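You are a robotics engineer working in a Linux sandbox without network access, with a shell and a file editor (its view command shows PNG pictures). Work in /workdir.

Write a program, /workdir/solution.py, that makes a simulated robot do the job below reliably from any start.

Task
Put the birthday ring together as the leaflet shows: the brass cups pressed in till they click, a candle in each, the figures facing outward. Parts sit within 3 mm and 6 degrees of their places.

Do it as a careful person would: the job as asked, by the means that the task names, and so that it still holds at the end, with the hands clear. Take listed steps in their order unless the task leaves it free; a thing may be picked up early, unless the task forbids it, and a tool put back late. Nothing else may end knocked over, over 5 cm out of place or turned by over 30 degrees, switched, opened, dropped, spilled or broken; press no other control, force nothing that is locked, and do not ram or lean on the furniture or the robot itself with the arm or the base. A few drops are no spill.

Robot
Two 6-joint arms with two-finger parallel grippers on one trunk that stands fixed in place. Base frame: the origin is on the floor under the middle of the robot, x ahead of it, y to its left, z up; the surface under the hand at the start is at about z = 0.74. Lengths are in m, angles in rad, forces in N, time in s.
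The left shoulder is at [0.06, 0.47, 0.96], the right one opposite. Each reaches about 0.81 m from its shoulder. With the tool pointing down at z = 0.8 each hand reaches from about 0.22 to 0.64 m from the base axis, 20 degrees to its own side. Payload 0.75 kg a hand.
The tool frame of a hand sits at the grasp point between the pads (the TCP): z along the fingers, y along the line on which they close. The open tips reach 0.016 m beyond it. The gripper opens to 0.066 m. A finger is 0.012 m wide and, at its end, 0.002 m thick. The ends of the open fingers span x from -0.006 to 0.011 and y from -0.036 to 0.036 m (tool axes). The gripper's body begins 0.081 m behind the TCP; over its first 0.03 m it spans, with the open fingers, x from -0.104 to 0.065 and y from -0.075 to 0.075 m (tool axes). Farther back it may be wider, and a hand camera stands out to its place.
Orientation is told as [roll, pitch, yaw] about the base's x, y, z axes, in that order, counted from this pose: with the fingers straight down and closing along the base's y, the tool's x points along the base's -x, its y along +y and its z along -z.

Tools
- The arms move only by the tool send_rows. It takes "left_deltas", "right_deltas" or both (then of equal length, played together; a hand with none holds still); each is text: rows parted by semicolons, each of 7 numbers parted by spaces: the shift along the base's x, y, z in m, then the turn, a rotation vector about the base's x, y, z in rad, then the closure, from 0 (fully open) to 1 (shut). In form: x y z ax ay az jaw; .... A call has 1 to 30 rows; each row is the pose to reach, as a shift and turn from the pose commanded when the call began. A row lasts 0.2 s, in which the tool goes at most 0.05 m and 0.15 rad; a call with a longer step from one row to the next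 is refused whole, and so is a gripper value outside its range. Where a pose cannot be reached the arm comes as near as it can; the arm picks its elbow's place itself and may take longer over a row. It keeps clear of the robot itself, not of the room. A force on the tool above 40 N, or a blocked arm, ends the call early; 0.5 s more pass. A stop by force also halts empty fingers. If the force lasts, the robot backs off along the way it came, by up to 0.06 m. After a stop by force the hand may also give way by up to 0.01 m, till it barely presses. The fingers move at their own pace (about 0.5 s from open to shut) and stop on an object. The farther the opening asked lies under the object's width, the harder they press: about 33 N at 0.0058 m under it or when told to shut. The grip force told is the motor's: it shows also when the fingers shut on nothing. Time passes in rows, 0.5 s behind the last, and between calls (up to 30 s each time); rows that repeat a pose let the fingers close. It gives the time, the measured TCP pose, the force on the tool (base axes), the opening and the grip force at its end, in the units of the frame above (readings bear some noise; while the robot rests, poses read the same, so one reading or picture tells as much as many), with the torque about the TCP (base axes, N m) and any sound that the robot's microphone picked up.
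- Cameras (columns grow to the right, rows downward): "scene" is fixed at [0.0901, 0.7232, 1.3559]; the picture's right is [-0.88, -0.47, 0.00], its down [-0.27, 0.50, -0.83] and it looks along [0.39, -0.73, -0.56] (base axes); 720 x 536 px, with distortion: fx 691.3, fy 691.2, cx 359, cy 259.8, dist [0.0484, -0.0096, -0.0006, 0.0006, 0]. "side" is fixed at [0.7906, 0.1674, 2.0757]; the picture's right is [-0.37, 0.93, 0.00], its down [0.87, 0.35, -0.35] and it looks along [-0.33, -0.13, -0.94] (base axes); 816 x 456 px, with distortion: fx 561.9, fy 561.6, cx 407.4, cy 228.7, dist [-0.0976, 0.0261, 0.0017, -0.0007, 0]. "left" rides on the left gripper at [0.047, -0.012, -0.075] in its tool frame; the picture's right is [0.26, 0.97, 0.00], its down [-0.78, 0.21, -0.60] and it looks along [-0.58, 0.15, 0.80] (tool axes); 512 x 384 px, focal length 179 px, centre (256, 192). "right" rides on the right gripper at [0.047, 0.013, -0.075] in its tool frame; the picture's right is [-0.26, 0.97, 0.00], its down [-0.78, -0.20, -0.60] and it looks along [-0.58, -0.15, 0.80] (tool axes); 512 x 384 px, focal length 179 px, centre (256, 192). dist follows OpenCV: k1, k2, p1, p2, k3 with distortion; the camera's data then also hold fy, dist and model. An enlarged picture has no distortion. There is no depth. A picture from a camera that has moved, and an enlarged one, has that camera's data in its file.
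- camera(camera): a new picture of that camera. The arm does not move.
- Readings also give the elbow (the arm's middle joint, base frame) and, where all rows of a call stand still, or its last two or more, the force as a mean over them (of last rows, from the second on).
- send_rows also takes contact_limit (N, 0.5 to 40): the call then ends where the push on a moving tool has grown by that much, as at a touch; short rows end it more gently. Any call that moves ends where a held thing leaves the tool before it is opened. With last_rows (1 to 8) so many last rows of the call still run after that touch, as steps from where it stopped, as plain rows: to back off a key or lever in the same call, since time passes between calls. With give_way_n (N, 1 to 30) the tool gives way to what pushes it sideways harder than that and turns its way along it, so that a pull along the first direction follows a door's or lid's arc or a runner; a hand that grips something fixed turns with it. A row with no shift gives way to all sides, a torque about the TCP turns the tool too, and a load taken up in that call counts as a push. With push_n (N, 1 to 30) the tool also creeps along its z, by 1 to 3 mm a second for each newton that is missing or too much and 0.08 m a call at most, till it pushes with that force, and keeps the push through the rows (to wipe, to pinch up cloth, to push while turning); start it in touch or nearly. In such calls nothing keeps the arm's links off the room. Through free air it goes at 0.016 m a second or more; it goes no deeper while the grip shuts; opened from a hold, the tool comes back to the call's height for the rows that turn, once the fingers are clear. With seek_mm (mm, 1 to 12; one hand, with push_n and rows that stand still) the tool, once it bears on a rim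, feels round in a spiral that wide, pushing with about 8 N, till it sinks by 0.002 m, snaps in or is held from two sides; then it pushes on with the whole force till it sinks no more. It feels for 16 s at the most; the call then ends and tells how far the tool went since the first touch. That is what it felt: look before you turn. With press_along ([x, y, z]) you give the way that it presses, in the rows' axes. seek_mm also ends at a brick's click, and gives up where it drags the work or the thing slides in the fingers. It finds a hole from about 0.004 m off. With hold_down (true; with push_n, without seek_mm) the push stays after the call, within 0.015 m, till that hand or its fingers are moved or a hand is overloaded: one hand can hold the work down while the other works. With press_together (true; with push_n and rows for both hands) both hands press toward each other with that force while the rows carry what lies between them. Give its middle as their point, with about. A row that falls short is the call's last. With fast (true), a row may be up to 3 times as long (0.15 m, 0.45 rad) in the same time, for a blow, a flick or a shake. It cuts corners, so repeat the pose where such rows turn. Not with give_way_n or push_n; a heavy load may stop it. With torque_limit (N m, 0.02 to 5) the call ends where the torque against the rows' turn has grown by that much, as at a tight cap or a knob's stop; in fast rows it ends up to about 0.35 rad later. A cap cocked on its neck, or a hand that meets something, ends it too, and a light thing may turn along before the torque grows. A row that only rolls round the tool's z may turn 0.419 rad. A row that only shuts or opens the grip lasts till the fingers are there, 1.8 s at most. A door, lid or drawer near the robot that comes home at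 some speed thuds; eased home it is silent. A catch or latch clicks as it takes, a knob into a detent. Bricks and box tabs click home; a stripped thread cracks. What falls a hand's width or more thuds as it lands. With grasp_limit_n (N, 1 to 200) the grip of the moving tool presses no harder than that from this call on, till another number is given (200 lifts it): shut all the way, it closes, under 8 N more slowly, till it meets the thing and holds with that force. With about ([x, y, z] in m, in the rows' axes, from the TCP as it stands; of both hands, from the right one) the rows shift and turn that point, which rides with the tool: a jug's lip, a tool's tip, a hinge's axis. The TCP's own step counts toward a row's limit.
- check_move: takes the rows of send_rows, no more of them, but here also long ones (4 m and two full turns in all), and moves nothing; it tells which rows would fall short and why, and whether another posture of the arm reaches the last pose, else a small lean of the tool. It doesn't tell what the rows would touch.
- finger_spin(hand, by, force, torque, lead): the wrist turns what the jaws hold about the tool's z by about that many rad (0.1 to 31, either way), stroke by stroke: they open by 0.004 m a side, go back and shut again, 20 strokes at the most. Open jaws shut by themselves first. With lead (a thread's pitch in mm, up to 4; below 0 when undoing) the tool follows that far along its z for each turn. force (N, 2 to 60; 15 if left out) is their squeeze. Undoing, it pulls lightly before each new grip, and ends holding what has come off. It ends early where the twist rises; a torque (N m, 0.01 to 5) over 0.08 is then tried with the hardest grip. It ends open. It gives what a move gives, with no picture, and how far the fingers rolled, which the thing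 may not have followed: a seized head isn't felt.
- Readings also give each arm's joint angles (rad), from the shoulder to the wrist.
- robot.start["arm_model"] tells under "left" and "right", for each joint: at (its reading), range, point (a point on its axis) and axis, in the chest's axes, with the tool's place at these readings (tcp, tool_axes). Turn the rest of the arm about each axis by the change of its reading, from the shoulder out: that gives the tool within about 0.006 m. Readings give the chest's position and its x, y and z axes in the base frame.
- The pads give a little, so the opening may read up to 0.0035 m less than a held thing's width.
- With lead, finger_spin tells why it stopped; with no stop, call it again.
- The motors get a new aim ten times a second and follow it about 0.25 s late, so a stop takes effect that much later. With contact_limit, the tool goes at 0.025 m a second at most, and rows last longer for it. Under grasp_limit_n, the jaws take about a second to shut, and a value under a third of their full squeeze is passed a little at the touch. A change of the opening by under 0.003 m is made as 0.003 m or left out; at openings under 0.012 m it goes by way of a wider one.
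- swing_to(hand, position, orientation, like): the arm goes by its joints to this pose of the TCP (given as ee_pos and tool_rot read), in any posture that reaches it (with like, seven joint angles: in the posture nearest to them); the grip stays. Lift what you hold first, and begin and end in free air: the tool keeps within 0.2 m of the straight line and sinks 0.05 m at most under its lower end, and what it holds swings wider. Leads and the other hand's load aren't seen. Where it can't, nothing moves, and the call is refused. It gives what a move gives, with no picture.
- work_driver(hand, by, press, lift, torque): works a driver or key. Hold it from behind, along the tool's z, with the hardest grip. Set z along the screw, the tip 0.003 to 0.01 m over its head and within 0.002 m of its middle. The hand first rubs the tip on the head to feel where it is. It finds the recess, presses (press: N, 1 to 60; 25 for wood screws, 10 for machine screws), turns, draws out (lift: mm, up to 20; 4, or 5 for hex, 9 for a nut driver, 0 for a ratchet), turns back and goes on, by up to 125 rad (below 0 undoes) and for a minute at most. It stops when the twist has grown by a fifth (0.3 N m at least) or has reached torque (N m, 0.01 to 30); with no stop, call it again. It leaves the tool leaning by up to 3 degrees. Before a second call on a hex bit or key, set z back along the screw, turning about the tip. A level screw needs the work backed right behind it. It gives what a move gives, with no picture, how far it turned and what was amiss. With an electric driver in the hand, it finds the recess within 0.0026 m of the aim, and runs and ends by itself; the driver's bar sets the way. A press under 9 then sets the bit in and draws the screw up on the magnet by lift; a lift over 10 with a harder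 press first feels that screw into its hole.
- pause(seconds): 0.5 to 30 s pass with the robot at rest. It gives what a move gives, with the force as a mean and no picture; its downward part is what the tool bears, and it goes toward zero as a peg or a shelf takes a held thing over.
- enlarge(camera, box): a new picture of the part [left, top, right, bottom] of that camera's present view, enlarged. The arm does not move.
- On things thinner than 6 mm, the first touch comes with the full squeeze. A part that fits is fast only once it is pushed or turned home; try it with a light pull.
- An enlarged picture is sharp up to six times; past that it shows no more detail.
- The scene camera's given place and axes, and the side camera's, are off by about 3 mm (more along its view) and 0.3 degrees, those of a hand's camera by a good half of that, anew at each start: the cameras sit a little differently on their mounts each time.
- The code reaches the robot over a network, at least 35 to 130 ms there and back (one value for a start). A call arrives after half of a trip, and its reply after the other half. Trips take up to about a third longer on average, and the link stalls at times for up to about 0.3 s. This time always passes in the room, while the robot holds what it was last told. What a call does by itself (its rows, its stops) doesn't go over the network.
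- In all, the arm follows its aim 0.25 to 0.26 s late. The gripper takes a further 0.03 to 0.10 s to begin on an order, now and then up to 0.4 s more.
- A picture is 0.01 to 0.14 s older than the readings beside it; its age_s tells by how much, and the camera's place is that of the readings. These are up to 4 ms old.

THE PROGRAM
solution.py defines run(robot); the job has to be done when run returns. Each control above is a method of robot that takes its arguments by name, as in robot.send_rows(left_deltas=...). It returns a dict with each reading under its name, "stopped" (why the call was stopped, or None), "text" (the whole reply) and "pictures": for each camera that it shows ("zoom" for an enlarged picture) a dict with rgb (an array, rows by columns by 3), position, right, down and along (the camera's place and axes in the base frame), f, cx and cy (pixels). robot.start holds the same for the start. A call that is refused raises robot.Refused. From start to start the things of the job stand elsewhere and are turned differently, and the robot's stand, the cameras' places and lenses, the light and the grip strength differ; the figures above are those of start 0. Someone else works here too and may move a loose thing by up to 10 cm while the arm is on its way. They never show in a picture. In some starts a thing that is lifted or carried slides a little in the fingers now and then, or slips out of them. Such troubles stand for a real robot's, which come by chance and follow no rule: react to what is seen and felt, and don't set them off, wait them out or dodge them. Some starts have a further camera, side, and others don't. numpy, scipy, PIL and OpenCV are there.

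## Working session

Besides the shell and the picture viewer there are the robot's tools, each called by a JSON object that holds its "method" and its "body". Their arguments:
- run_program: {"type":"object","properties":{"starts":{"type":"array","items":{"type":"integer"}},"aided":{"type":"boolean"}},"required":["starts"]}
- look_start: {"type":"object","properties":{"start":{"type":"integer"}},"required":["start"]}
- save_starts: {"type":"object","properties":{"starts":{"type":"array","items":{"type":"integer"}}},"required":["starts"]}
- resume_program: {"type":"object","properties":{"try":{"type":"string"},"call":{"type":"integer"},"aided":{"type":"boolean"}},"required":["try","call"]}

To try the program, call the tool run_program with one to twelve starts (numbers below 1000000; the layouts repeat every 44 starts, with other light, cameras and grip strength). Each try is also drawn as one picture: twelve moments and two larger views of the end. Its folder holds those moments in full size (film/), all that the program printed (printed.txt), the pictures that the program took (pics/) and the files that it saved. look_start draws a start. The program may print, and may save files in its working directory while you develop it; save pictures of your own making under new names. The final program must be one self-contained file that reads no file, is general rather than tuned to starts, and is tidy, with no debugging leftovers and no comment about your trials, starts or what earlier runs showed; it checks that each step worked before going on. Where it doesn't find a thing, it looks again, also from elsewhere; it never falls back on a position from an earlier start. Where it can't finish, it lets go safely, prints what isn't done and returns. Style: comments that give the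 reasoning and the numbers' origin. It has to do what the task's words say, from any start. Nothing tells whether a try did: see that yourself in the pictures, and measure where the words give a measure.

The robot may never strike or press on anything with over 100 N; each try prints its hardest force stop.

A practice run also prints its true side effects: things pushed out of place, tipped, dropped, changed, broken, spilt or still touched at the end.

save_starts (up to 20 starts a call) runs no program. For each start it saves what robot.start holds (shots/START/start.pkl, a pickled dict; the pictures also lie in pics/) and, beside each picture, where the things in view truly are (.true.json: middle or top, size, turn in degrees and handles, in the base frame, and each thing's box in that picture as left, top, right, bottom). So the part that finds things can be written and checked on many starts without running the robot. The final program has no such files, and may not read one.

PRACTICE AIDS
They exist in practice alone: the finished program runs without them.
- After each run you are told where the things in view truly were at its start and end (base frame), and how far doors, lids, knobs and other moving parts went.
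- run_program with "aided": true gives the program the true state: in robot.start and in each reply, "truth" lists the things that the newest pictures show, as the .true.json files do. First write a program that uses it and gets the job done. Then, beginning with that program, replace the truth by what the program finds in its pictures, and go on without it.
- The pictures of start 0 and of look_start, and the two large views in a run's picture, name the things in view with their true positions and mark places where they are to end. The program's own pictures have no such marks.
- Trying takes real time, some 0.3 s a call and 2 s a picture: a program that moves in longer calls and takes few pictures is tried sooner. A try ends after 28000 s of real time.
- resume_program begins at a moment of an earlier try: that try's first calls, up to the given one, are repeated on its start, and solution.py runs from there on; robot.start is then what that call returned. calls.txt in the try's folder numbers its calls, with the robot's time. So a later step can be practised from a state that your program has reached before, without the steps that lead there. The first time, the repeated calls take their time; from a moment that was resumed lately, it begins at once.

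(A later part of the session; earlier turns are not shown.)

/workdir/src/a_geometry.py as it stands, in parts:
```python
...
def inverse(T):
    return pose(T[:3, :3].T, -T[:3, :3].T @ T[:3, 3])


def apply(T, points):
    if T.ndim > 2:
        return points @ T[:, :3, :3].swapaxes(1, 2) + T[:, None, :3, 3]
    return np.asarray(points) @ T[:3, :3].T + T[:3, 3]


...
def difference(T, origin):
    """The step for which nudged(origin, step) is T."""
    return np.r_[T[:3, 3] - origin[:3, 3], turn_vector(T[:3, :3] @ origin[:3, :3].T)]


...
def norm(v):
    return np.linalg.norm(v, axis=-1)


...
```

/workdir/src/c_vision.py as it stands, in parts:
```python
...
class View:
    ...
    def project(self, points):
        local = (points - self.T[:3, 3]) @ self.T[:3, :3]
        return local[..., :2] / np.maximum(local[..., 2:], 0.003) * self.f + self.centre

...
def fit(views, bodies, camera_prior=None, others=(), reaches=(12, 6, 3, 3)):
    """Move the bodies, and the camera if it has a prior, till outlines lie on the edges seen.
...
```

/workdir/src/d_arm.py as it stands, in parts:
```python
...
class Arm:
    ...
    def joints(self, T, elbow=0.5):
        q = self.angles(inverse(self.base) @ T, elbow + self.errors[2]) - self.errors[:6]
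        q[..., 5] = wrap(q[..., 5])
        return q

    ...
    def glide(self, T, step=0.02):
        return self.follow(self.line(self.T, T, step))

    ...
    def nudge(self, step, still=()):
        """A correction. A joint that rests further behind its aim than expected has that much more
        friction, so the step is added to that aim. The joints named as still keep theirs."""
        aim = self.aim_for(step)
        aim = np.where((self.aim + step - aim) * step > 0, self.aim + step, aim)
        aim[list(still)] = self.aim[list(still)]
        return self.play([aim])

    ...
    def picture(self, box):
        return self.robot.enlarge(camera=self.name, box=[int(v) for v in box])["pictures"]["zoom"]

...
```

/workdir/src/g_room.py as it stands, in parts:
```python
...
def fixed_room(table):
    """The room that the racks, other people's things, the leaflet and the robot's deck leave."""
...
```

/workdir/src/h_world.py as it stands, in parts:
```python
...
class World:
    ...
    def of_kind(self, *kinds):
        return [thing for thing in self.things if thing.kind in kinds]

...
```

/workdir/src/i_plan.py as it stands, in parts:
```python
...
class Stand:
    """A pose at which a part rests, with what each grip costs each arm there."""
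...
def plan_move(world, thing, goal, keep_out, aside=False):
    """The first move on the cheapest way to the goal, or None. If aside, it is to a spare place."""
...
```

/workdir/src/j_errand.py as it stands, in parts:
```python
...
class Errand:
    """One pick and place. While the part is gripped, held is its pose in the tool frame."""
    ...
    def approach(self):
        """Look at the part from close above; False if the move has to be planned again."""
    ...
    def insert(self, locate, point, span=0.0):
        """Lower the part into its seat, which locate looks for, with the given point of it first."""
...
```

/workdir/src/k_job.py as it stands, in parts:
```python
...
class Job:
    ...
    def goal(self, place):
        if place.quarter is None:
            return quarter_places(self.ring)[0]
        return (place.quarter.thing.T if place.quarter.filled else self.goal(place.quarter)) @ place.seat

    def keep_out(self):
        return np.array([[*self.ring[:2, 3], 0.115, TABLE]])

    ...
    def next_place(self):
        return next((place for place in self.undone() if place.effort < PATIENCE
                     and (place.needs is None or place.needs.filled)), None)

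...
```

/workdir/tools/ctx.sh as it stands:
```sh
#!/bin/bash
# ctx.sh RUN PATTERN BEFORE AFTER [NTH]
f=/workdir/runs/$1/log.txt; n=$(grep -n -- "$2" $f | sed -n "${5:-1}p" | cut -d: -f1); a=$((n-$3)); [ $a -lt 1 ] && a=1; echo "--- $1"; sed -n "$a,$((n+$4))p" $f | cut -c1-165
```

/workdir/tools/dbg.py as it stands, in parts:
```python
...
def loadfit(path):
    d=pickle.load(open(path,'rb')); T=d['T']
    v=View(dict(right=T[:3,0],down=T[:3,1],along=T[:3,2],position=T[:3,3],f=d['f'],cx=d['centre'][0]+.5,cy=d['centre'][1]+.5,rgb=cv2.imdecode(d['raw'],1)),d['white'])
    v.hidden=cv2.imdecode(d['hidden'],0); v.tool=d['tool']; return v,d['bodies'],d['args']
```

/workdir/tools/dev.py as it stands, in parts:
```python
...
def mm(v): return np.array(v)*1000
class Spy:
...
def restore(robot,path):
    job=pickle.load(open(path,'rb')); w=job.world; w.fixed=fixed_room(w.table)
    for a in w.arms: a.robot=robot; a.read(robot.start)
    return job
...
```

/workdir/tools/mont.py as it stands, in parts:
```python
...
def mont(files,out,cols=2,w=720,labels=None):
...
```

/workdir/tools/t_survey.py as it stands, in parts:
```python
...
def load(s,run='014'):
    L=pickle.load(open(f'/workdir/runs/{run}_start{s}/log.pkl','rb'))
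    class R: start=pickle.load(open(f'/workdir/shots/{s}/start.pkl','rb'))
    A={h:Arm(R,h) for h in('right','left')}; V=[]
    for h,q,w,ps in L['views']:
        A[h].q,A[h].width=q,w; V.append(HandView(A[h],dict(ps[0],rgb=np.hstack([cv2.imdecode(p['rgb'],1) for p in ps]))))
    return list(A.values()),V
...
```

```bash
cd /workdir; cat tools/dbg.py; cat tools/mont.py; tools/ctx.sh 026_start0 'cannot be reached' 6 8 1
```

```text
import sys; sys.path[:0]=['/workdir/src','/workdir/tools']
from c_vision import *
import pickle,glob,time,json
from mont import mont
np.set_printoptions(precision=2,suppress=True,linewidth=200)
def overlay(view,items,scale=1):
    im=cv2.resize(view.raw,None,fx=scale,fy=scale,interpolation=cv2.INTER_CUBIC) if scale!=1 else view.raw.copy()
    for it in items:
        b=it if isinstance(it,Body) else Body(it[0],it[1],None)
        for pts,n,c in outline_points(view,b,view.hidden,0*view.hidden,4.0/scale):
            for u in (view.project(pts)+0.5)*scale-0.5: cv2.circle(im,(int(round(u[0])),int(round(u[1]))),0 if scale==1 else 1,(0,255,255) if c!='blue' else (255,255,0),-1)
    return im
def truth_bodies(truth):
    out=[];qi=0
    for t in truth:
        n=t['name'];c=t['centre'];T=flat(c[0],c[1],t['yaw']*DEG)
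        if 'quarter' in n: out.append((QUARTERS[qi],T@pose(None,(0,0.0088,0)))); qi+=1
        elif 'cup' in n: out.append(('cup',T))
        elif 'candle' in n: out.append(('candle',shifted(T,UP*0.005)))
        else: out.append((n.split()[0],T))
    return out

def loadfit(path):
    d=pickle.load(open(path,'rb')); T=d['T']
    v=View(dict(right=T[:3,0],down=T[:3,1],along=T[:3,2],position=T[:3,3],f=d['f'],cx=d['centre'][0]+.5,cy=d['centre'][1]+.5,rgb=cv2.imdecode(d['raw'],1)),d['white'])
    v.hidden=cv2.imdecode(d['hidden'],0); v.tool=d['tool']; return v,d['bodies'],d['args']
import sys
from PIL import Image, ImageDraw
def mont(files,out,cols=2,w=720,labels=None):
    ims=[Image.open(f).convert('RGB') if isinstance(f,str) else (f if isinstance(f,Image.Image) else Image.fromarray(f)) for f in files]
    ims=[im.resize((w,int(im.size[1]*w/im.size[0])),Image.LANCZOS) if im.size[0]!=w else im.copy() for im in ims]
    h=max(im.size[1] for im in ims)
    rows=(len(ims)+cols-1)//cols
    W=Image.new('RGB',(cols*w,rows*h))
    for k,im in enumerate(ims):
        t=labels[k] if labels else (files[k].split('/')[-1] if isinstance(files[k],str) else str(k))
        ImageDraw.Draw(im).text((4,4),t,fill=(255,0,255))
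        W.paste(im,((k%cols)*w,(k//cols)*h))
    W.save(out)
if __name__=='__main__':
    mont(sys.argv[4:],sys.argv[1],int(sys.argv[2]),int(sys.argv[3]))
--- 026_start0
   dip 3 calls [-0.8  1.3 -2.2  3.1 -2.2 -4. ] F [-3.8, 7.7, 6.4]
    >> 475 send_rows heard: snap
   press 32.0 clicked True [-0.8  1.5 -0.8  7.8  4.9 -0.8]
STEP call 476 t 800 a candle in the blue quarter ring [363.4  -9.7] 180
  pick candle right lean 24 w 12.0 final True [ 564.5 -108.4] -> [332.  -85.4] elbow 0.93 1.15 
   fit o69 candle 1.00/46 [-1.5 -1.1  0.1 -3.   0.7 -0.5]
PRINT Looking again, since the candle cannot be reached by the fingers.
GIVE UP holds False w 25.6
FIND AGAIN candle call 485
   find candle 3 [99 81 0.564,-0.110] [74 82 0.565,-0.149] [74 38 0.550,-0.126] [99 27 0.567,-0.191] [75 28 0.549,-0.230] [62 25 0.545,-0.098 L]
  misfit the green quarter 0.2 mm 0.5 deg
  misfit the yellow quarter 1.9 mm 0.7 deg
  misfit the red quarter 0.7 mm 1.3 deg
STEP call 499 t 850 a candle in the blue quarter ring [363.4  -9.7] 180
  pick candle right lean -24 w 12.0 final True [ 564.5 -109.7] -> [332.  -85.4] elbow 1.04 1.94 
```

```bash
cd /workdir; tools/ctx.sh 026_start0 'cannot be reached' 3 0 2;  tools/ctx.sh 026_start0 'cannot be reached' 3 0 3; grep -n 'pick candle' -A2 runs/026_start[0124]/log.txt | grep -E 'pick c|picked|PRINT' | cut -c1-150 | sed 's/runs.026_//; s/log.txt//' | head -70; sed -n '478,486p' runs/026_start0/calls.txt | cut -c1-260
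```

```text
--- 026_start0
STEP call 499 t 850 a candle in the blue quarter ring [363.4  -9.7] 180
  pick candle right lean -24 w 12.0 final True [ 564.5 -109.7] -> [332.  -85.4] elbow 1.04 1.94 
   fit o70 candle 0.96/103 [-1.8 -0.4  0.1  8.7  3.5 -1.7]
PRINT Looking again, since the candle cannot be reached by the fingers.
--- 026_start0
STEP call 598 t 987 a candle in the green quarter ring [368.1  -5.9] -179
  pick candle right lean -16 w 12.0 final True [ 565.  -147.7] -> [444.2 -37.1] elbow 0.98 1.23 
   fit o90 candle 0.95/101 [ 0.4 -2.4  0.2  8.1  3.5  3.7]
PRINT Looking again, since the candle cannot be reached by the fingers.
start0/:201:  pick candle right lean 24 w 12.0 final True [ 564.5 -108.4] -> [332.  -85.4] elbow 0.93 1.15 
start0/-203-PRINT Looking again, since the candle cannot be reached by the fingers.
start0/:211:  pick candle right lean -24 w 12.0 final True [ 564.5 -109.7] -> [332.  -85.4] elbow 1.04 1.94 
start0/-213-PRINT Looking again, since the candle cannot be reached by the fingers.
start0/:221:  pick candle right lean -24 w 12.0 final True [ 564.8 -109.6] -> [332.  -85.4] elbow 1.02 1.94 
start0/:255:  pick candle right lean -24 w 12.0 final True [ 562.7 -110. ] -> [333.8 -84.5] elbow 1.04 1.93 
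start0/:266:  pick candle right lean -16 w 12.0 final True [ 565.  -147.7] -> [444.2 -37.1] elbow 0.98 1.23 
start0/-268-PRINT Looking again, since the candle cannot be reached by the fingers.
start0/:276:  pick candle right lean -16 w 12.0 final True [ 565.2 -150.5] -> [444.2 -37.1] elbow 0.90 1.23 
start0/:287:  pick candle right lean 24 w 12.0 final True [ 564.5 -186.9] -> [442.   28.3] elbow 1.14 1.09 
start0/:299:  pick candle right lean -16 w 12.0 final True [ 564.5 -226. ] -> [334.8  74.5] elbow 1.13 1.01 
start0/:310:  pick candle right lean -8 w 12.0 final True [ 564.4 -265.2] -> [289.4  28.1] elbow 1.28 1.24 
start1/:165:  pick candle right lean 8 w 12.0 final True [ 574.4 -201.7] -> [ 367.5 -169.7] elbow 0.94 1.59 
start1/:176:  pick candle right lean -8 w 12.0 final True [ 574.5 -240.6] -> [438.6 -75.7] elbow 1.02 1.26 
start1/:187:  pick candle right lean -8 w 12.0 final True [ 574.6 -279.7] -> [406.6 -20.8] elbow 1.18 1.12 
start1/:198:  pick candle right lean 0 w 12.0 final True [ 575.6 -319.1] -> [292.3 -33.8] elbow 1.15 1.40 
start1/:209:  pick candle right lean 0 w 12.0 final True [ 575.7 -357.9] -> [274.8 -97.4] elbow 1.20 1.73 
start2/:178:  pick candle right lean -16 w 12.0 final True [510.2 -55.8] -> [244.9 -17.2] elbow 0.91 1.72 
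start2/:197:  pick candle right lean -8 w 12.0 final True [504.  -94.1] -> [358.7 -36.9] elbow 0.97 1.38 
start2/:208:  pick candle right lean -16 w 12.0 final True [ 497.7 -132.6] -> [391.3  18.9] elbow 1.32 1.15 
start2/:219:  pick candle right lean -24 w 12.0 final True [ 491.8 -171.2] -> [320.3 111.9] elbow 1.12 1.01 
start2/:251:  pick candle right lean -24 w 12.0 final True [ 491.4 -171.6] -> [320.3 112.8] elbow 1.27 1.00 
start2/:284:  pick candle right lean -24 w 12.0 final True [ 493.3 -170.7] -> [321.2 115.8] elbow 1.26 0.98 
start2/:316:  pick candle right lean -24 w 12.0 final True [ 495.  -168.9] -> [321.6 116.4] elbow 1.10 0.97 
start2/:349:  pick candle right lean -24 w 12.0 final True [ 498.3 -166.8] -> [321.6 116. ] elbow 1.07 0.98 
start2/:353:  pick candle right lean -24 w 12.0 final True [ 501.6 -164.2] -> [321.6 116. ] elbow 1.44 0.98 
start2/:381:  pick candle right lean -16 w 12.0 final True [ 485.5 -209.7] -> [260.9  99.6] elbow 1.68 1.05 
start2/:386:  pick candle right lean -16 w 12.0 final True [ 496.4 -204.5] -> [260.9  99.6] elbow 1.61 1.05 
start4/:374:  pick candle right lean 0 w 12.0 final True [ 573.2 -297.9] -> [ 371.6 -104.9] elbow 1.10 1.48 
start4/:385:  pick candle right lean -16 w 12.0 final True [ 573.2 -337.1] -> [444.   -9.1] elbow 1.27 1.09 
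start4/:396:  pick candle right lean -24 w 12.0 final True [ 573.2 -376.4] -> [412.2  44.1] elbow 1.40 1.10 
start4/:407:  pick candle right lean -8 w 12.0 final True [ 569.8 -412.3] -> [296.8  31.8] elbow 1.39 1.21 
start4/:418:  pick candle right lean 0 w 12.0 final True [ 573.6 -416.4] -> [277.6 -30.7] elbow 1.28 1.43 
start4/:430:  pick candle right lean -8 w 12.0 final True [ 571. -254.] -> [277.6 -30.7] elbow 1.21 1.58 
start4/:435:  pick candle right lean -8 w 12.0 final True [ 573.9 -259.7] -> [277.6 -30.7] elbow 1.20 1.58 
478 810.6 s send_rows
479 812.0 s send_rows
480 812.1 s enlarge
481 814.2 s send_rows
482 815.0 s send_rows
483 815.7 s send_rows
484 816.5 s send_rows
485 818.7 s send_rows
486 824.2 s send_rows
```

```bash
cd /workdir
cat > solution.py <<'E'
import sys; sys.path[:0]=['/workdir/tools']
import dev
from dev import *
def run(robot):
    robot=ROBOT[0]=Spy(robot); robot.n=476
    job=restore(robot,'/workdir/runs/026_start0/j476.pkl'); w=job.world
    place=job.next_place(); goal=job.goal(place)
    loose = sorted((t for t in w.of_kind('candle') if not t.seated), key=lambda t: norm(t.T[:2, 3] - goal[:2, 3]))
    move=plan_move(w,loose[0],goal,job.keep_out()); e=Errand(w,loose[0],move); e.approach(); arm=e.arm
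    tool=e.origin@e.grip.T
    def rep(tag): print(tag,'miss',mm(difference(tool,arm.T)),'dq',mm(arm.joints(tool)-arm.q),'aim-q',mm(arm.aim-arm.q),arm.reply['right_ft_force'])
    print('q',arm.q.round(2).tolist(), 'drag',mm(arm.drag),'sag',mm(arm.sag))
    rep('before')
    arm.glide(tool,0.008); rep('glide')
    for i in range(3):
        step=arm.joints(tool)-arm.q
        arm.nudge(step * (np.abs(step) > [0.001, 0.001, 0.002, 0.01, 0.008, 0.02])); rep('nudge')
    cv2.imwrite('x.png',arm.picture((0,0,512,384))['rgb'][...,::-1])
    robot.camera(camera='scene')
E
```

```text
(no output)
```

{"method": "resume_program", "body": {"try": "026_start0", "call": 476}}

```text
start 0: the program ran to its end; ended at 817 s after 10 calls; force stops 3, the hardest at 50 N; side effects: none; picture: runs/029_start0/film.png
truly, at the start (base frame, m): ring quarter middle [0.537, 0.026, 0.749], turned -174.0 degrees; ring quarter middle [0.508, 0.255, 0.749], turned -63.0 degrees; ring quarter middle [0.338, -0.029, 0.749], turned 105.0 degrees; ring quarter middle [0.32, 0.249, 0.749], turned 37.0 degrees; birthday candle middle [0.562, -0.109, 0.785], turned 180.0 degrees; birthday candle middle [0.562, -0.148, 0.785], turned 180.0 degrees; birthday candle middle [0.562, -0.187, 0.785], turned 180.0 degrees; birthday candle middle [0.562, -0.226, 0.785], turned 180.0 degrees; birthday candle middle [0.562, -0.265, 0.785], turned 180.0 degrees; heart figure middle [0.348, -0.146, 0.764], turned 26.0 degrees; flower figure middle [0.517, -0.357, 0.768], turned 3.0 degrees; five figure middle [0.476, -0.051, 0.771], turned -64.0 degrees; brass candle cup middle [0.44, 0.129, 0.752], turned 69.0 degrees; brass candle cup middle [0.364, 0.139, 0.752], turned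 -6.0 degrees; brass candle cup middle [0.271, -0.258, 0.752], turned 144.0 degrees; brass candle cup middle [0.371, -0.336, 0.752], turned -170.0 degrees
truly, at the end (base frame, m): ring quarter middle [0.363, -0.084, 0.749], turned 179.0 degrees; ring quarter middle [0.436, -0.01, 0.749], turned -89.0 degrees; ring quarter middle [0.361, 0.065, 0.749], turned -1.0 degrees; ring quarter middle [0.288, -0.009, 0.749], turned 91.0 degrees; birthday candle middle [0.562, -0.109, 0.785], turned 180.0 degrees; birthday candle middle [0.562, -0.148, 0.785], turned 180.0 degrees; birthday candle middle [0.562, -0.187, 0.785], turned 180.0 degrees; birthday candle middle [0.562, -0.226, 0.785], turned 180.0 degrees; birthday candle middle [0.562, -0.265, 0.785], turned 180.0 degrees; heart figure middle [0.348, -0.146, 0.764], turned 26.0 degrees; flower figure middle [0.517, -0.357, 0.768], turned 3.0 degrees; five figure middle [0.289, 0.139, 0.771], turned -180.0 degrees; brass candle cup middle [0.439, -0.042, 0.761], turned -57.0 degrees; brass candle cup middle [0.438, 0.021, 0.761], turned -28.0 degrees; brass candle cup middle [0.285, 0.023, 0.761], turned 167.0 degrees; brass candle cup middle [0.33, 0.067, 0.761], turned 16.0 degrees
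q [0.7, 0.88, 0.91, -0.27, 1.13, -2.12] drag [[ 3.2 22.6 11.4  3.5  3.7  2.9]
 [ 0.  24.   0.   0.   0.   0. ]] sag [[-1.  19.2 13.  -1.2 -2.7  3.5]
 [ 0.  53.   0.   0.   0.   0. ]]
before miss [ -0.    1.  -44.4 -11.3  -1.2  -3.3] dq [  5.1  68.3  21.3 -28.2 -73.3  45.5] aim-q [  6.2  10.4 -43.5  -7.7   8.7  -5. ] [-22.3, -19.0, 1.6]
glide miss [  2.3   2.    4.6  -0.1 -12.9  -5.7] dq [  3.1   2.2 -16.9 -10.5   9.1   9.8] aim-q [  7.3   2.3 -18.5 -12.7   8.    9.1] [-2.4, -2.5, 4.5]
nudge miss [ -0.1   0.    2.8  11.1   3.2 -14.8] dq [-2.  -5.  -1.5  9.2  5.   9. ] aim-q [  5.3  -2.7 -25.8  -3.5  13.   -3.8] [-22.5, -20.5, 1.7]
nudge miss [ -1.6   0.3   0.7   6.2   2.3 -11.1] dq [ 1.2 -4.9  6.1  3.5  0.5 12.1] aim-q [ -1.  -55.4  -6.6  -4.8  -1.1   0.1] [-5.3, -3.8, -7.5]
nudge miss [ -0.7  -1.7  -1.6   0.9  -1.5 -12.1] dq [-0.2 -3.  11.7 -5.2 -5.2 16.8] aim-q [  4.6 -58.4   7.7  -7.8  -2.4   1.7] [18.6, 14.4, -6.7]
```

```bash
cd /workdir; grep -h -E '^  pick ' runs/026_start*/log.txt | awk '{for(i=1;i<=NF;i++) if($i=="elbow"){ if($(i+1)>2.15||$(i+2)>2.15) print}}' | cut -c1-120 | head -20; tools/ctx.sh 026_start0 'passed its limit' 7 14 1
```

```text
  pick yellow left lean -8 w 44.0 final False [330.7 -32.5] -> [275. 365.] elbow 1.11 2.56 
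  pick yellow left lean -8 w 44.0 final False [329.8 -31.2] -> [275. 365.] elbow 1.12 2.56 
  pick yellow left lean -8 w 44.0 final False [328.7 -26. ] -> [275. 365.] elbow 1.15 2.56 
  pick yellow left lean -8 w 44.0 final False [328.2 -25.8] -> [275. 365.] elbow 1.16 2.56 
  pick yellow left lean 0 w 44.0 final True [278.3 364.9] -> [359.6  72. ] elbow 2.53 1.31 
  pick red left lean 0 w 44.0 final True [315.5 255.5] -> [278.3 -11.9] elbow 2.17 1.20 
  pick cup right lean 0 w 25.0 final True [ 272.5 -257.6] -> [286.2  20.8] elbow 2.29 1.12 
  pick heart right lean 0 w 12.0 final False [ 363.7 -172. ] -> [ 275. -235.] elbow 1.77 2.22 
  pick cup right lean 0 w 25.0 final False [249.6 -81.9] -> [ 290. -310.] elbow 1.75 2.37 
  pick cup right lean 0 w 25.0 final True [ 291.  -308.7] -> [292.7 -34.5] elbow 2.36 1.43 
  pick heart right lean 0 w 12.0 final True [ 274.7 -234.9] -> [ 308.9 -152.2] elbow 2.22 1.88 
  pick red left lean -8 w 44.0 final True [345.  298.4] -> [237.9  69.4] elbow 2.23 1.82 
  pick heart right lean 8 w 12.0 final True [ 231.3 -234.1] -> [226.7  45. ] elbow 2.35 0.87 
  pick flower right lean -8 w 12.0 final True [ 317.5 -367.6] -> [327.5  25.8] elbow 2.43 1.11 
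  pick candle right lean -90 w 12.0 final False [433.7 -59.7] -> [ 275. -190.] elbow 0.81 2.26 LYING
  pick candle right lean 90 w 12.0 final False [433.4 -59.7] -> [ 275. -190.] elbow 0.86 2.24 LYING
  pick yellow left lean 0 w 44.0 final False [331.4  80.9] -> [305. 290.] elbow 1.53 2.28 
  pick yellow left lean -8 w 44.0 final True [304.3 289.7] -> [425.   44.3] elbow 2.34 1.12 
--- 026_start0
SURVEY blue 0.539,0.016 y-174; green 0.516,0.258 y-63; yellow 0.331,-0.032 y105; red 0.315,0.256 y37; five 0.477,-0.052 y118; flower 0.519,-0.357 y-178; heart 0.349,
STEP call 64 t 99 the blue quarter ring [356.  -4.] 180
  pick yellow left lean -8 w 44.0 final False [330.7 -32.5] -> [275. 365.] elbow 1.11 2.56 
   fit o1 yellow 0.95/329 [-0.7  1.4 -0.  -0.3  0.1 -3. ]
   fit o2 yellow 0.98/287 [ 0.1 -0.2 -0.5 -1.2 -4.4  2.8]
  picked w 44.8 held off [ 0.5  0.  -1.  -4.3 -2.3 -2.2]
   fit o3 yellow 0.99/282 [-0.2  0.1  0.1  1.3  4.3  4.2]
    >> 78 send_rows stopped in row 2 (left hand): the force on the tool passed its limit at 50 N (the readings are from after the stop); the commanded pose is now th
   sink 3 calls, to seat 2.4 went [ 0.4 -1.4 -4.2 -9.4 -1.1 -5.8] F [-3.9, 0.9, 4.0]
PRINT Looking again, since the left arm was stopped: stopped in row 2 (left hand): the force on the tool passed its limit at 50 N (the readings are from after the st
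GIVE UP holds True w 44.8
   dip 2 calls [-0.6  1.4 -5.7 11.4  6.8  4.7] F [-13.1, 23.1, 2.4]
   sink 2 calls, to seat 9.3 went [ 0.6 -1.2 -9.5 -6.1 -5.1 -1. ] F [-4.1, 7.0, 13.8]
STEP call 88 t 171 the blue quarter ring [356.  -4.] 180
  pick yellow left lean -8 w 44.0 final False [329.8 -31.2] -> [275. 365.] elbow 1.12 2.56 
   fit o4 yellow 0.97/313 [ -1.1   5.2  -0.   -0.4   0.1 -97. ]
  replan
STEP call 90 t 175 the blue quarter ring [356.  -4.] 180
  pick yellow left lean -8 w 44.0 final False [328.7 -26. ] -> [275. 365.] elbow 1.15 2.56 
   fit o5 yellow 0.95/317 [-0.4  0.5 -0.  -0.3  0.1  0.8]
   fit o6 yellow 0.95/295 [-0.1  0.1  0.8 -2.  -4.9 -3.2]
  picked w 44.8 held off [ 0.2 -0.1 -2.6 -4.  -2.8  3.8]
```

```bash
cd /workdir; tools/ctx.sh 026_start4 'cup does not go in' 26 14 1; tools/ctx.sh 026_start0 'no hand can' 9 8 1
```

```text
--- 026_start4
   press 26.0 clicked True [-0.7 -0.3 -1.9 -2.9  2.5 -2.3]
STEP call 644 t 955 a cup in the green quarter ring [362.9 -18.8] -150
  pick cup right lean 24 w 25.0 final True [ 424.5 -195.4] -> [413.5  47.3] elbow 1.17 1.12 
   fit o122 cup 1.00/96 [-0.4 -1.7 -0.   0.   0.   0. ]
   fit o123 cup 1.00/80 [ 0.2  0.2  0.   0.2 -0.   0. ]
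  picked w 23.8 held off [ 1.  -0.   0.9 -0.1 -0.2 -0.1]
   fit o124 cup 1.00/78 [ 0.1  0.1  0.1  3.3 -4.5 -0. ]
   fit o125 green 1.00/124 [  0.1  -1.1   0.    0.    0.  -14.8]
   dip 9 calls [-0.8 -1.9 -1.7 -3.6 12.3 -6.6] F [-12.2, -19.1, 4.5]
   sink 1 calls, to seat 7.3 went [ 1.2  1.2 -0.3  4.7 -5.2  1. ] F [-1.6, -2.2, 10.0]
   fit o126 cup 1.00/77 [-0.2 -0.2  0.1 -6.2  8.  -0.1]
   fit o127 green 0.99/126 [-0.2 -0.3  0.   0.   0.  -0.2]
   dip 3 calls [ 0.1 -1.  -1.6  1.6  3.3 -7.3] F [-6.2, -8.9, 7.2]
   sink 1 calls, to seat 7.4 went [ 0.1  1.4 -2.   6.8 -3.3  4.8] F [-4.3, -6.9, 6.2]
   fit o128 cup 1.00/77 [-0.3 -0.2  0.1 -9.  12.1  0.1]
   fit o129 green 1.00/119 [-0.1 -1.2  0.   0.   0.   8.5]
   dip 7 calls [ -1.    0.3  -2.1   6.1   8.1 -13.1] F [-4.2, -6.3, 6.7]
   sink 1 calls, to seat 6.9 went [ 1.4  1.1 -0.8  6.7 -6.8  6. ] F [-4.4, -7.4, 10.3]
   fit o130 cup 1.00/76 [ -0.4  -0.3  -0.  -10.7  14.8   0.2]
   fit o131 green 1.00/117 [-0.2  0.5  0.   0.   0.  11.5]
   dip 2 calls [-0.3  0.2 -2.8 -1.1  1.7  0.4] F [-3.6, -4.5, 5.2]
   sink 1 calls, to seat 6.2 went [ 1.4  1.3 -0.7  5.9 -5.5  1.7] F [-7.8, -12.3, 10.9]
   fit o132 cup 0.89/76 [-0.3 -0.1 -0.  -6.9 10.1  0. ]
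   fit o133 green 1.00/121 [-0.2  0.   0.   0.   0.  -0.6]
   dip 8 calls [-0.6 -0.3 -2.4 -3.1 12.5 10. ] F [-8.0, -11.8, 3.6]
   sink 1 calls, to seat 6.6 went [ 1.6  1.  -0.9  4.3 -6.4  2.8] F [-5.3, -8.8, 9.6]
PRINT Looking again, since the cup does not go in.
GIVE UP holds True w 23.599999999999998
   dip 3 calls [-0.9 -0.8 -3.5 -8.3 -0.6 -6.4] F [-13.1, -10.5, 4.4]
   sink 3 calls, to seat 11.5 went [  0.9   1.1 -12.5   4.1  -3.2   4. ] F [-17.8, -14.3, 13.9]
  misfit the green quarter 1.4 mm 0.1 deg
  misfit the yellow quarter 0.8 mm 1.2 deg
  misfit the red quarter 0.7 mm 1.0 deg
STEP call 708 t 1038 a cup in the green quarter ring [362.2 -20.9] -150
  pick cup right lean 24 w 25.0 final True [ 361.7 -191.7] -> [412.7  45.1] elbow 1.55 1.13 
   fit o134 cup 1.00/96 [ 0.  -1.7 -0.   0.   0.  -0. ]
   fit o135 cup 1.00/79 [-0.   0.6 -0.3 -4.2  0.3 -0. ]
  picked w 23.8 held off [-0.5  0.   0.6 -0.2  4.2 -0.1]
   fit o136 cup 0.97/76 [ 0.1  0.1  0.   2.2 -3.  -0. ]
   fit o137 green 1.00/116 [  0.4  -0.6   0.    0.    0.  -11.2]
   dip 6 calls [-0.4 -0.8 -2.6 -4.7  3.6  3.3] F [-5.8, -8.6, 3.0]
--- 026_start0
   sink 2 calls, to seat 5.8 went [ 0.5  1.8 -6.1 10.3 -1.4  3.4] F [3.6, 6.0, 13.6]
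   fit o61 yellow 0.98/110 [ 0.6  0.9  0.   0.1 -0.  -6.5] cup 0.95/95 [-0.5 -0.3 -0.4  7.4  0.3 -0.3]
  misfit a cup in the yellow quarter 1.6 mm 2.3 deg
STEP call 372 t 599 a cup in the yellow quarter ring [361.4  -7.9] -180
   fit o62 yellow 0.96/171 [-1.2  1.2  0.  -0.  -0.   4.3]
   dip 5 calls [-0.4  0.8 -3.2 14.8 10.  -2. ] F [-12.0, 16.5, 3.7]
    >> 383 send_rows heard: snap
   press 32.0 clicked True [ 0.2  0.3 -1.   6.1  1.6  0.1]
STEP call 384 t 628 a cup in the red quarter ring [360.2  -6.7] -180
PRINT Looking again, since no hand can bring the cup to its place.
   find blue 18 [90 78 0.364,-0.093] [51 28 0.300,-0.062]
   find green 18 [84 91 0.446,-0.011] [51 32 0.415,-0.076]
   find yellow 18 [95 97 0.362,0.072] [58 33 0.428,0.039]
   find red 18 [99 79 0.281,-0.011] [55 34 0.312,0.055]
   find five 18 [100 81 0.289,0.138]
   find flower 18 [98 61 0.519,-0.357] [48 28 0.541,0.463]
   find heart 18 [99 72 0.349,-0.146]
   find cup 18 [90 71 0.273,-0.258] [92 57 0.509,-0.497 L] [98 52 0.550,0.398 L] [97 52 0.609,-0.509 L] [98 45 0.558,0.413] [78 41 0.652,0.095 L]
```

```bash
cd /workdir/runs/026_start4; rm -f /tmp/m.png; python3 ../../tools/mont.py /tmp/m.png 3 512 o123cup.jpg o124cup.jpg o125green.jpg o128cup.jpg o132cup.jpg o137green.jpg
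```

```text
(no output)
```

View /tmp/m.png

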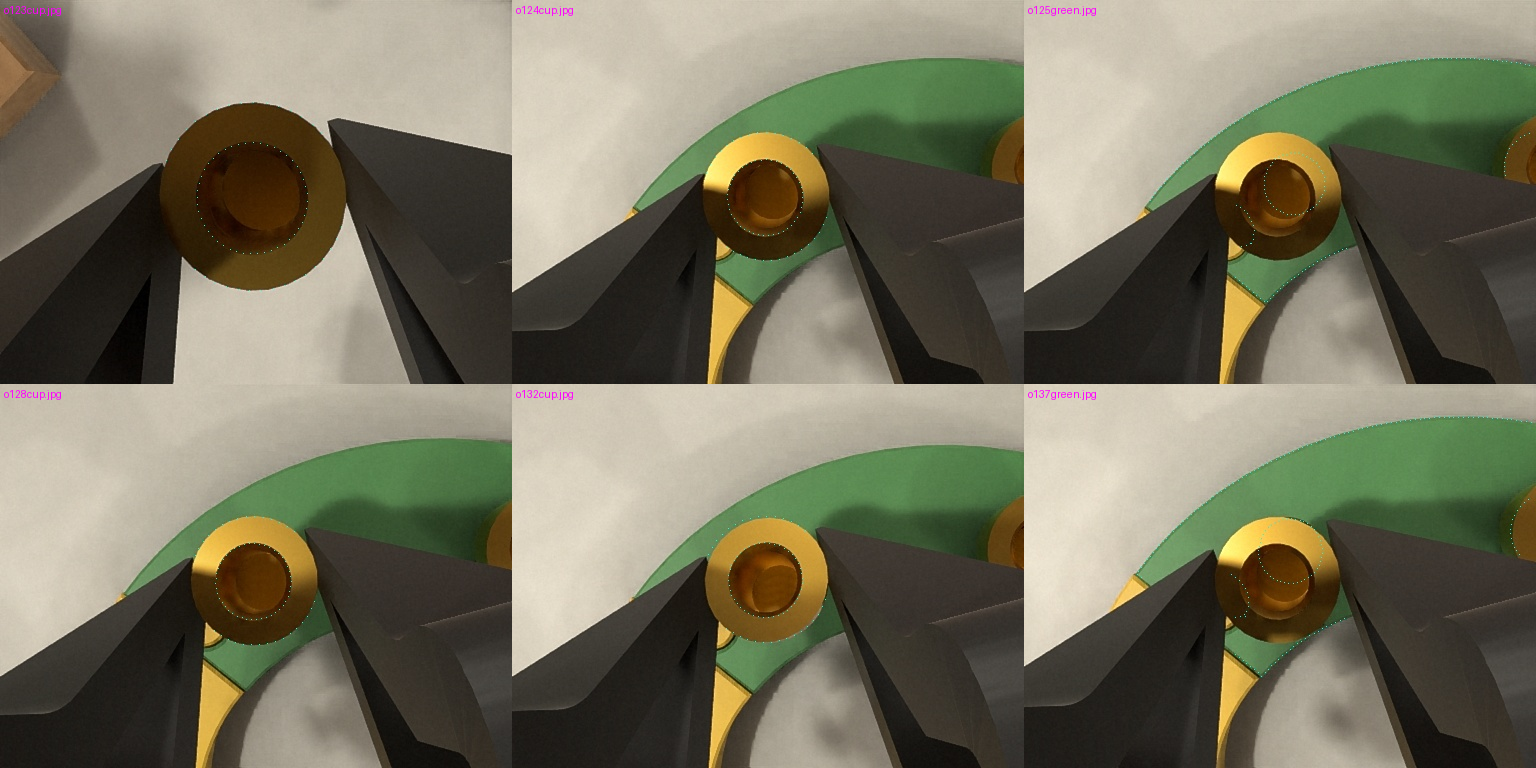

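```bash
cd /workdir; cat > /tmp/t1.py <<'E'
import sys; sys.path[:0]=['/workdir/tools']
from dbg import *
import glob,re
ims=[]
for run,ns in (('026_start4',(122,123,134)),('026_start1',None),('026_start2',None)):
    if ns is None:
        ns=[int(re.findall(r'o(\d+)cup',f)[0]) for f in sorted(glob.glob(f'runs/{run}/o*cup.jpg'))]
        ns=[n for n in ns if len(loadfit(f'runs/{run}/v{n:03d}.pkl')[1])==1 and loadfit(f'runs/{run}/v{n:03d}.pkl')[1][0].T[2,3]<0.745][:3]
    for n in ns:
        v,b,a=loadfit(f'runs/{run}/v{n:03d}.pkl'); fit([v],b,*a); T=b[0].T
        c=v.project(apply(T,UP*0.02)); s=3; r=int(v.f*0.016/norm(T[:3,3]+UP*.025-v.T[:3,3]))
        im=cv2.resize(v.raw,None,fx=s,fy=s,interpolation=cv2.INTER_CUBIC)
        im=np.clip(im*1.5,0,255).astype(np.uint8)
        for (rad,z),col in (((6.3,10),(0,255,255)),((7.4,25),(255,0,255))):
            for u in v.project(apply(T,np.insert(arc(0,0,rad,0,360,25),2,z,axis=1)*MM)): cv2.circle(im,tuple(np.rint((u+.5)*s-.5).astype(int)),1,col,-1)
        x,y=np.rint(c*s).astype(int); im=cv2.copyMakeBorder(im,300,300,300,300,0)[300+y-r*s:300+y+r*s,300+x-r*s:300+x+r*s]
        e=apply(inverse(T),v.T[:3,3]); print(run,n,e*1000,b[0].score); ims.append(im)
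mont(ims,'/tmp/m.png',3,400)
E
rm -f /tmp/m.png; python3 /tmp/t1.py
```

```text
026_start4 122 [ -5.78  10.17 146.59] 1.0
026_start4 123 [ -7.06  11.61 120.43] 1.0
026_start4 134 [ -4.92   9.72 145.79] 1.0
026_start1 9 [-46.53  12.11 131.87] 1.0
026_start1 12 [-41.8   12.25 126.66] 0.9671052631578947
026_start1 34 [-57.29  11.53 124.96] 1.0
026_start2 9 [-56.23  12.08 124.37] 0.9937106918238994
026_start2 12 [-54.31  14.45 127.11] 1.0
026_start2 13 [-43.12 -12.7  133.76] 0.9795918367346939
```

View /tmp/m.png

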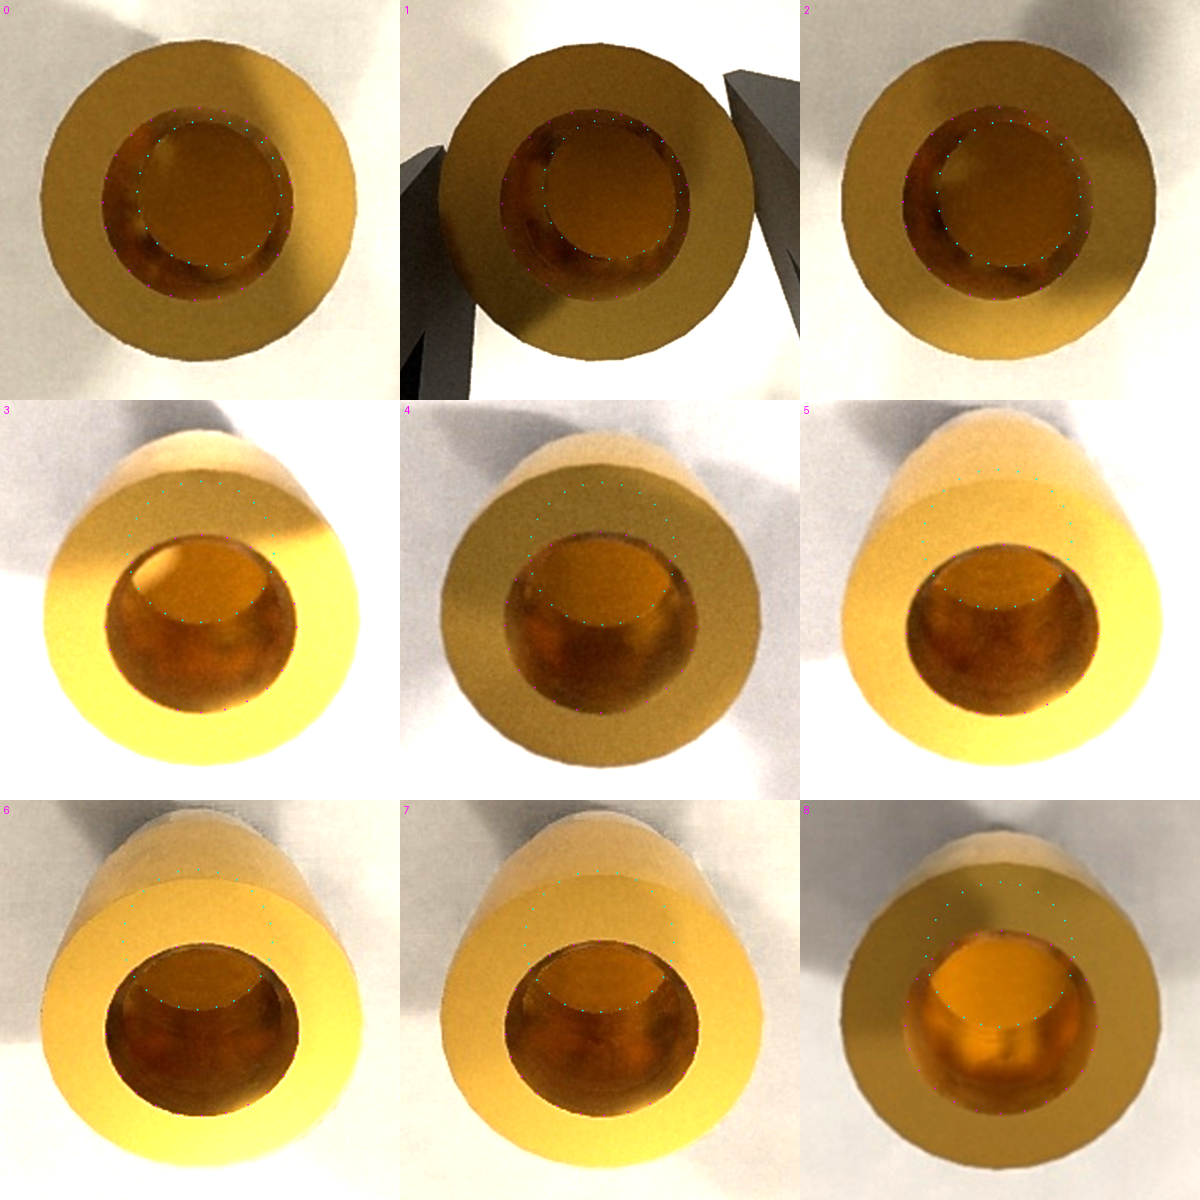

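```bash
cd /workdir; cat > /tmp/t2.py <<'E'
import sys,pickle; sys.path[:0]=['/workdir/src','/workdir/tools']
from k_job import *
np.set_printoptions(precision=3,suppress=True,linewidth=200)
job=pickle.load(open('runs/026_start0/j384.pkl','rb')); w=job.world; w.fixed=fixed_room(w.table)
place=job.next_place(); goal=job.goal(place); print(place,goal[:3,3])
for t in w.of_kind('cup'):
    print(t.seated,t.T[:3,3],t.T[2,2])
    if not t.seated:
        room=w.room(t)
        for T in (t.T,goal): print(Stand(w,'cup',T,room).costs.round(1))
E
python3 /tmp/t2.py; grep -n 'find cup' runs/026_start0/log.txt | cut -c1-250
```

```text
a cup in the red quarter [0.286 0.023 0.748]
True [ 0.438 -0.038  0.748] 0.9999997280898549
True [0.437 0.024 0.748] 0.9999997280898545
True [0.33  0.068 0.748] 0.9999999622985335
True [ 0.329 -0.083  0.748] 0.9999997255024591
False [ 0.509 -0.499  0.765] -0.9999999998969001
[[ inf  inf  inf  inf  inf  inf  inf  inf  inf  inf  inf  inf  inf  inf  inf  inf  inf 23.6  inf]
 [ inf  inf  inf  inf  inf  inf  inf  inf  inf  inf  inf  inf  inf  inf  inf  inf  inf  inf  inf]]
[[ 3.3  3.5  3.3  3.7  9.3  4.3  9.7  4.9 10.6  5.7 11.7 12.1 12.3  inf 13.6  inf  inf  inf  inf]
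 [ 3.2  3.3  3.3  3.6  9.3  4.1  9.7  4.8 10.7  5.6 11.6 11.9 12.2  inf 13.4  inf  inf  inf  inf]]
8:   find cup 18 [98 95 0.440,0.127] [95 95 0.365,0.138] [98 91 0.373,-0.337] [98 91 0.403,-0.272] [96 76 0.509,-0.499 L] [93 78 0.273,-0.258]
178:   find cup 18 [90 71 0.273,-0.258] [92 57 0.509,-0.497 L] [98 52 0.550,0.398 L] [97 52 0.609,-0.509 L] [98 45 0.558,0.413] [78 41 0.652,0.095 L]
```

```bash
cd /workdir; grep -n -E 'find cup|pick cup.*LYING' runs/026_start3/log.txt | head -5 | cut -c1-200; tools/ctx.sh 026_start3 'pick cup.*LYING' 0 8 1;  tools/ctx.sh 026_start2 'cup is not where' 7 3 1
```

```text
8:   find cup 18 [97 95 0.378,-0.327] [96 94 0.282,-0.184] [98 87 0.521,-0.371] [99 85 0.287,-0.095] [91 89 0.319,-0.243] [99 37 0.553,0.307]
26:   find cup 3 [92 81 0.329,-0.147 L] [46 29 0.329,-0.150 L] [50 20 0.400,-0.020 L] [52 16 0.402,-0.027 L]
28:  pick cup right lean 40 w 25.0 final False [ 329.2 -146.8] -> [275.  80.] elbow 2.13 1.46 LYING
--- 026_start3
  pick cup right lean 40 w 25.0 final False [ 329.2 -146.8] -> [275.  80.] elbow 2.13 1.46 LYING
   fit o7 cup 0.98/162 [  0.8  -3.4  -0.5   1.4  -1.4 -36.8]
   fit o8 cup 1.00/76 [ 0.1  0.3  0.6  6.2  0.9 -0.3]
  picked w 22.2 held off [-1.1 -0.2 -0.6  0.1 -6.3  0.2]
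   fit o9 cup 1.00/76 [-0.   0.   0.   0.7  0.3 -0. ]
   sink 2 calls, to seat 2.1 went [-0.   1.6 -5.4 12.4  1.9  0.1] F [-3.1, -8.2, 12.2]
   fit o10 cup 1.00/96 [ 0.1 -0.5 -0.  -0.  -0.  -0. ]
STEP call 111 t 217 the blue quarter ring [356. -52.] 0
  pick blue right lean -32 w 44.0 final True [514.9 -38.6] -> [356.  30.] elbow 0.98 1.18 
--- 026_start2
   fit o13 cup 0.99/148 [ -0.6   1.3  -0.   -0.   -0.  -10.1]
   fit o14 cup 0.98/138 [  0.5  -0.6  -0.1 -12.4 -14.   -0.2]
  picked w 23.6 held off [ -1.7   0.    0.7  -3.2 -18.5   0.1]
   fit o15 cup 1.00/139 [ 0.1  0.  -0.   2.9 -2.  -0.2]
   sink 2 calls, to seat 2.8 went [ 1.7 -0.6 -4.  -3.8 -6.2  0.5] F [-11.3, 6.6, 16.3]
   fit o16 cup 0.47/148 [-0.9 -0.1 -0.   0.   0.1  4.2]
   fit o17 cup 0.38/156 [ 0.5 -1.8 -0.  -0.   0.  -4.1]
PRINT Looking again, since the cup is not where it was.
GIVE UP holds False w 38.699999999999996
FIND AGAIN cup call 130
   find cup 3 [99 68 0.425,0.274] [91 41 0.609,0.068 L] [99 35 0.510,0.459 L] [86 38 0.593,0.111 L] [99 32 0.502,0.436 L] [76 28 0.505,0.449 L]
```

```bash
cd /workdir/runs; rm -f /tmp/m.png; python3 ../tools/mont.py /tmp/m.png 3 512 026_start3/o007cup.jpg 026_start3/o008cup.jpg 026_start3/o010cup.jpg 026_start2/o015cup.jpg 026_start2/o016cup.jpg 026_start2/o017cup.jpg
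```

```text
(no output)
```

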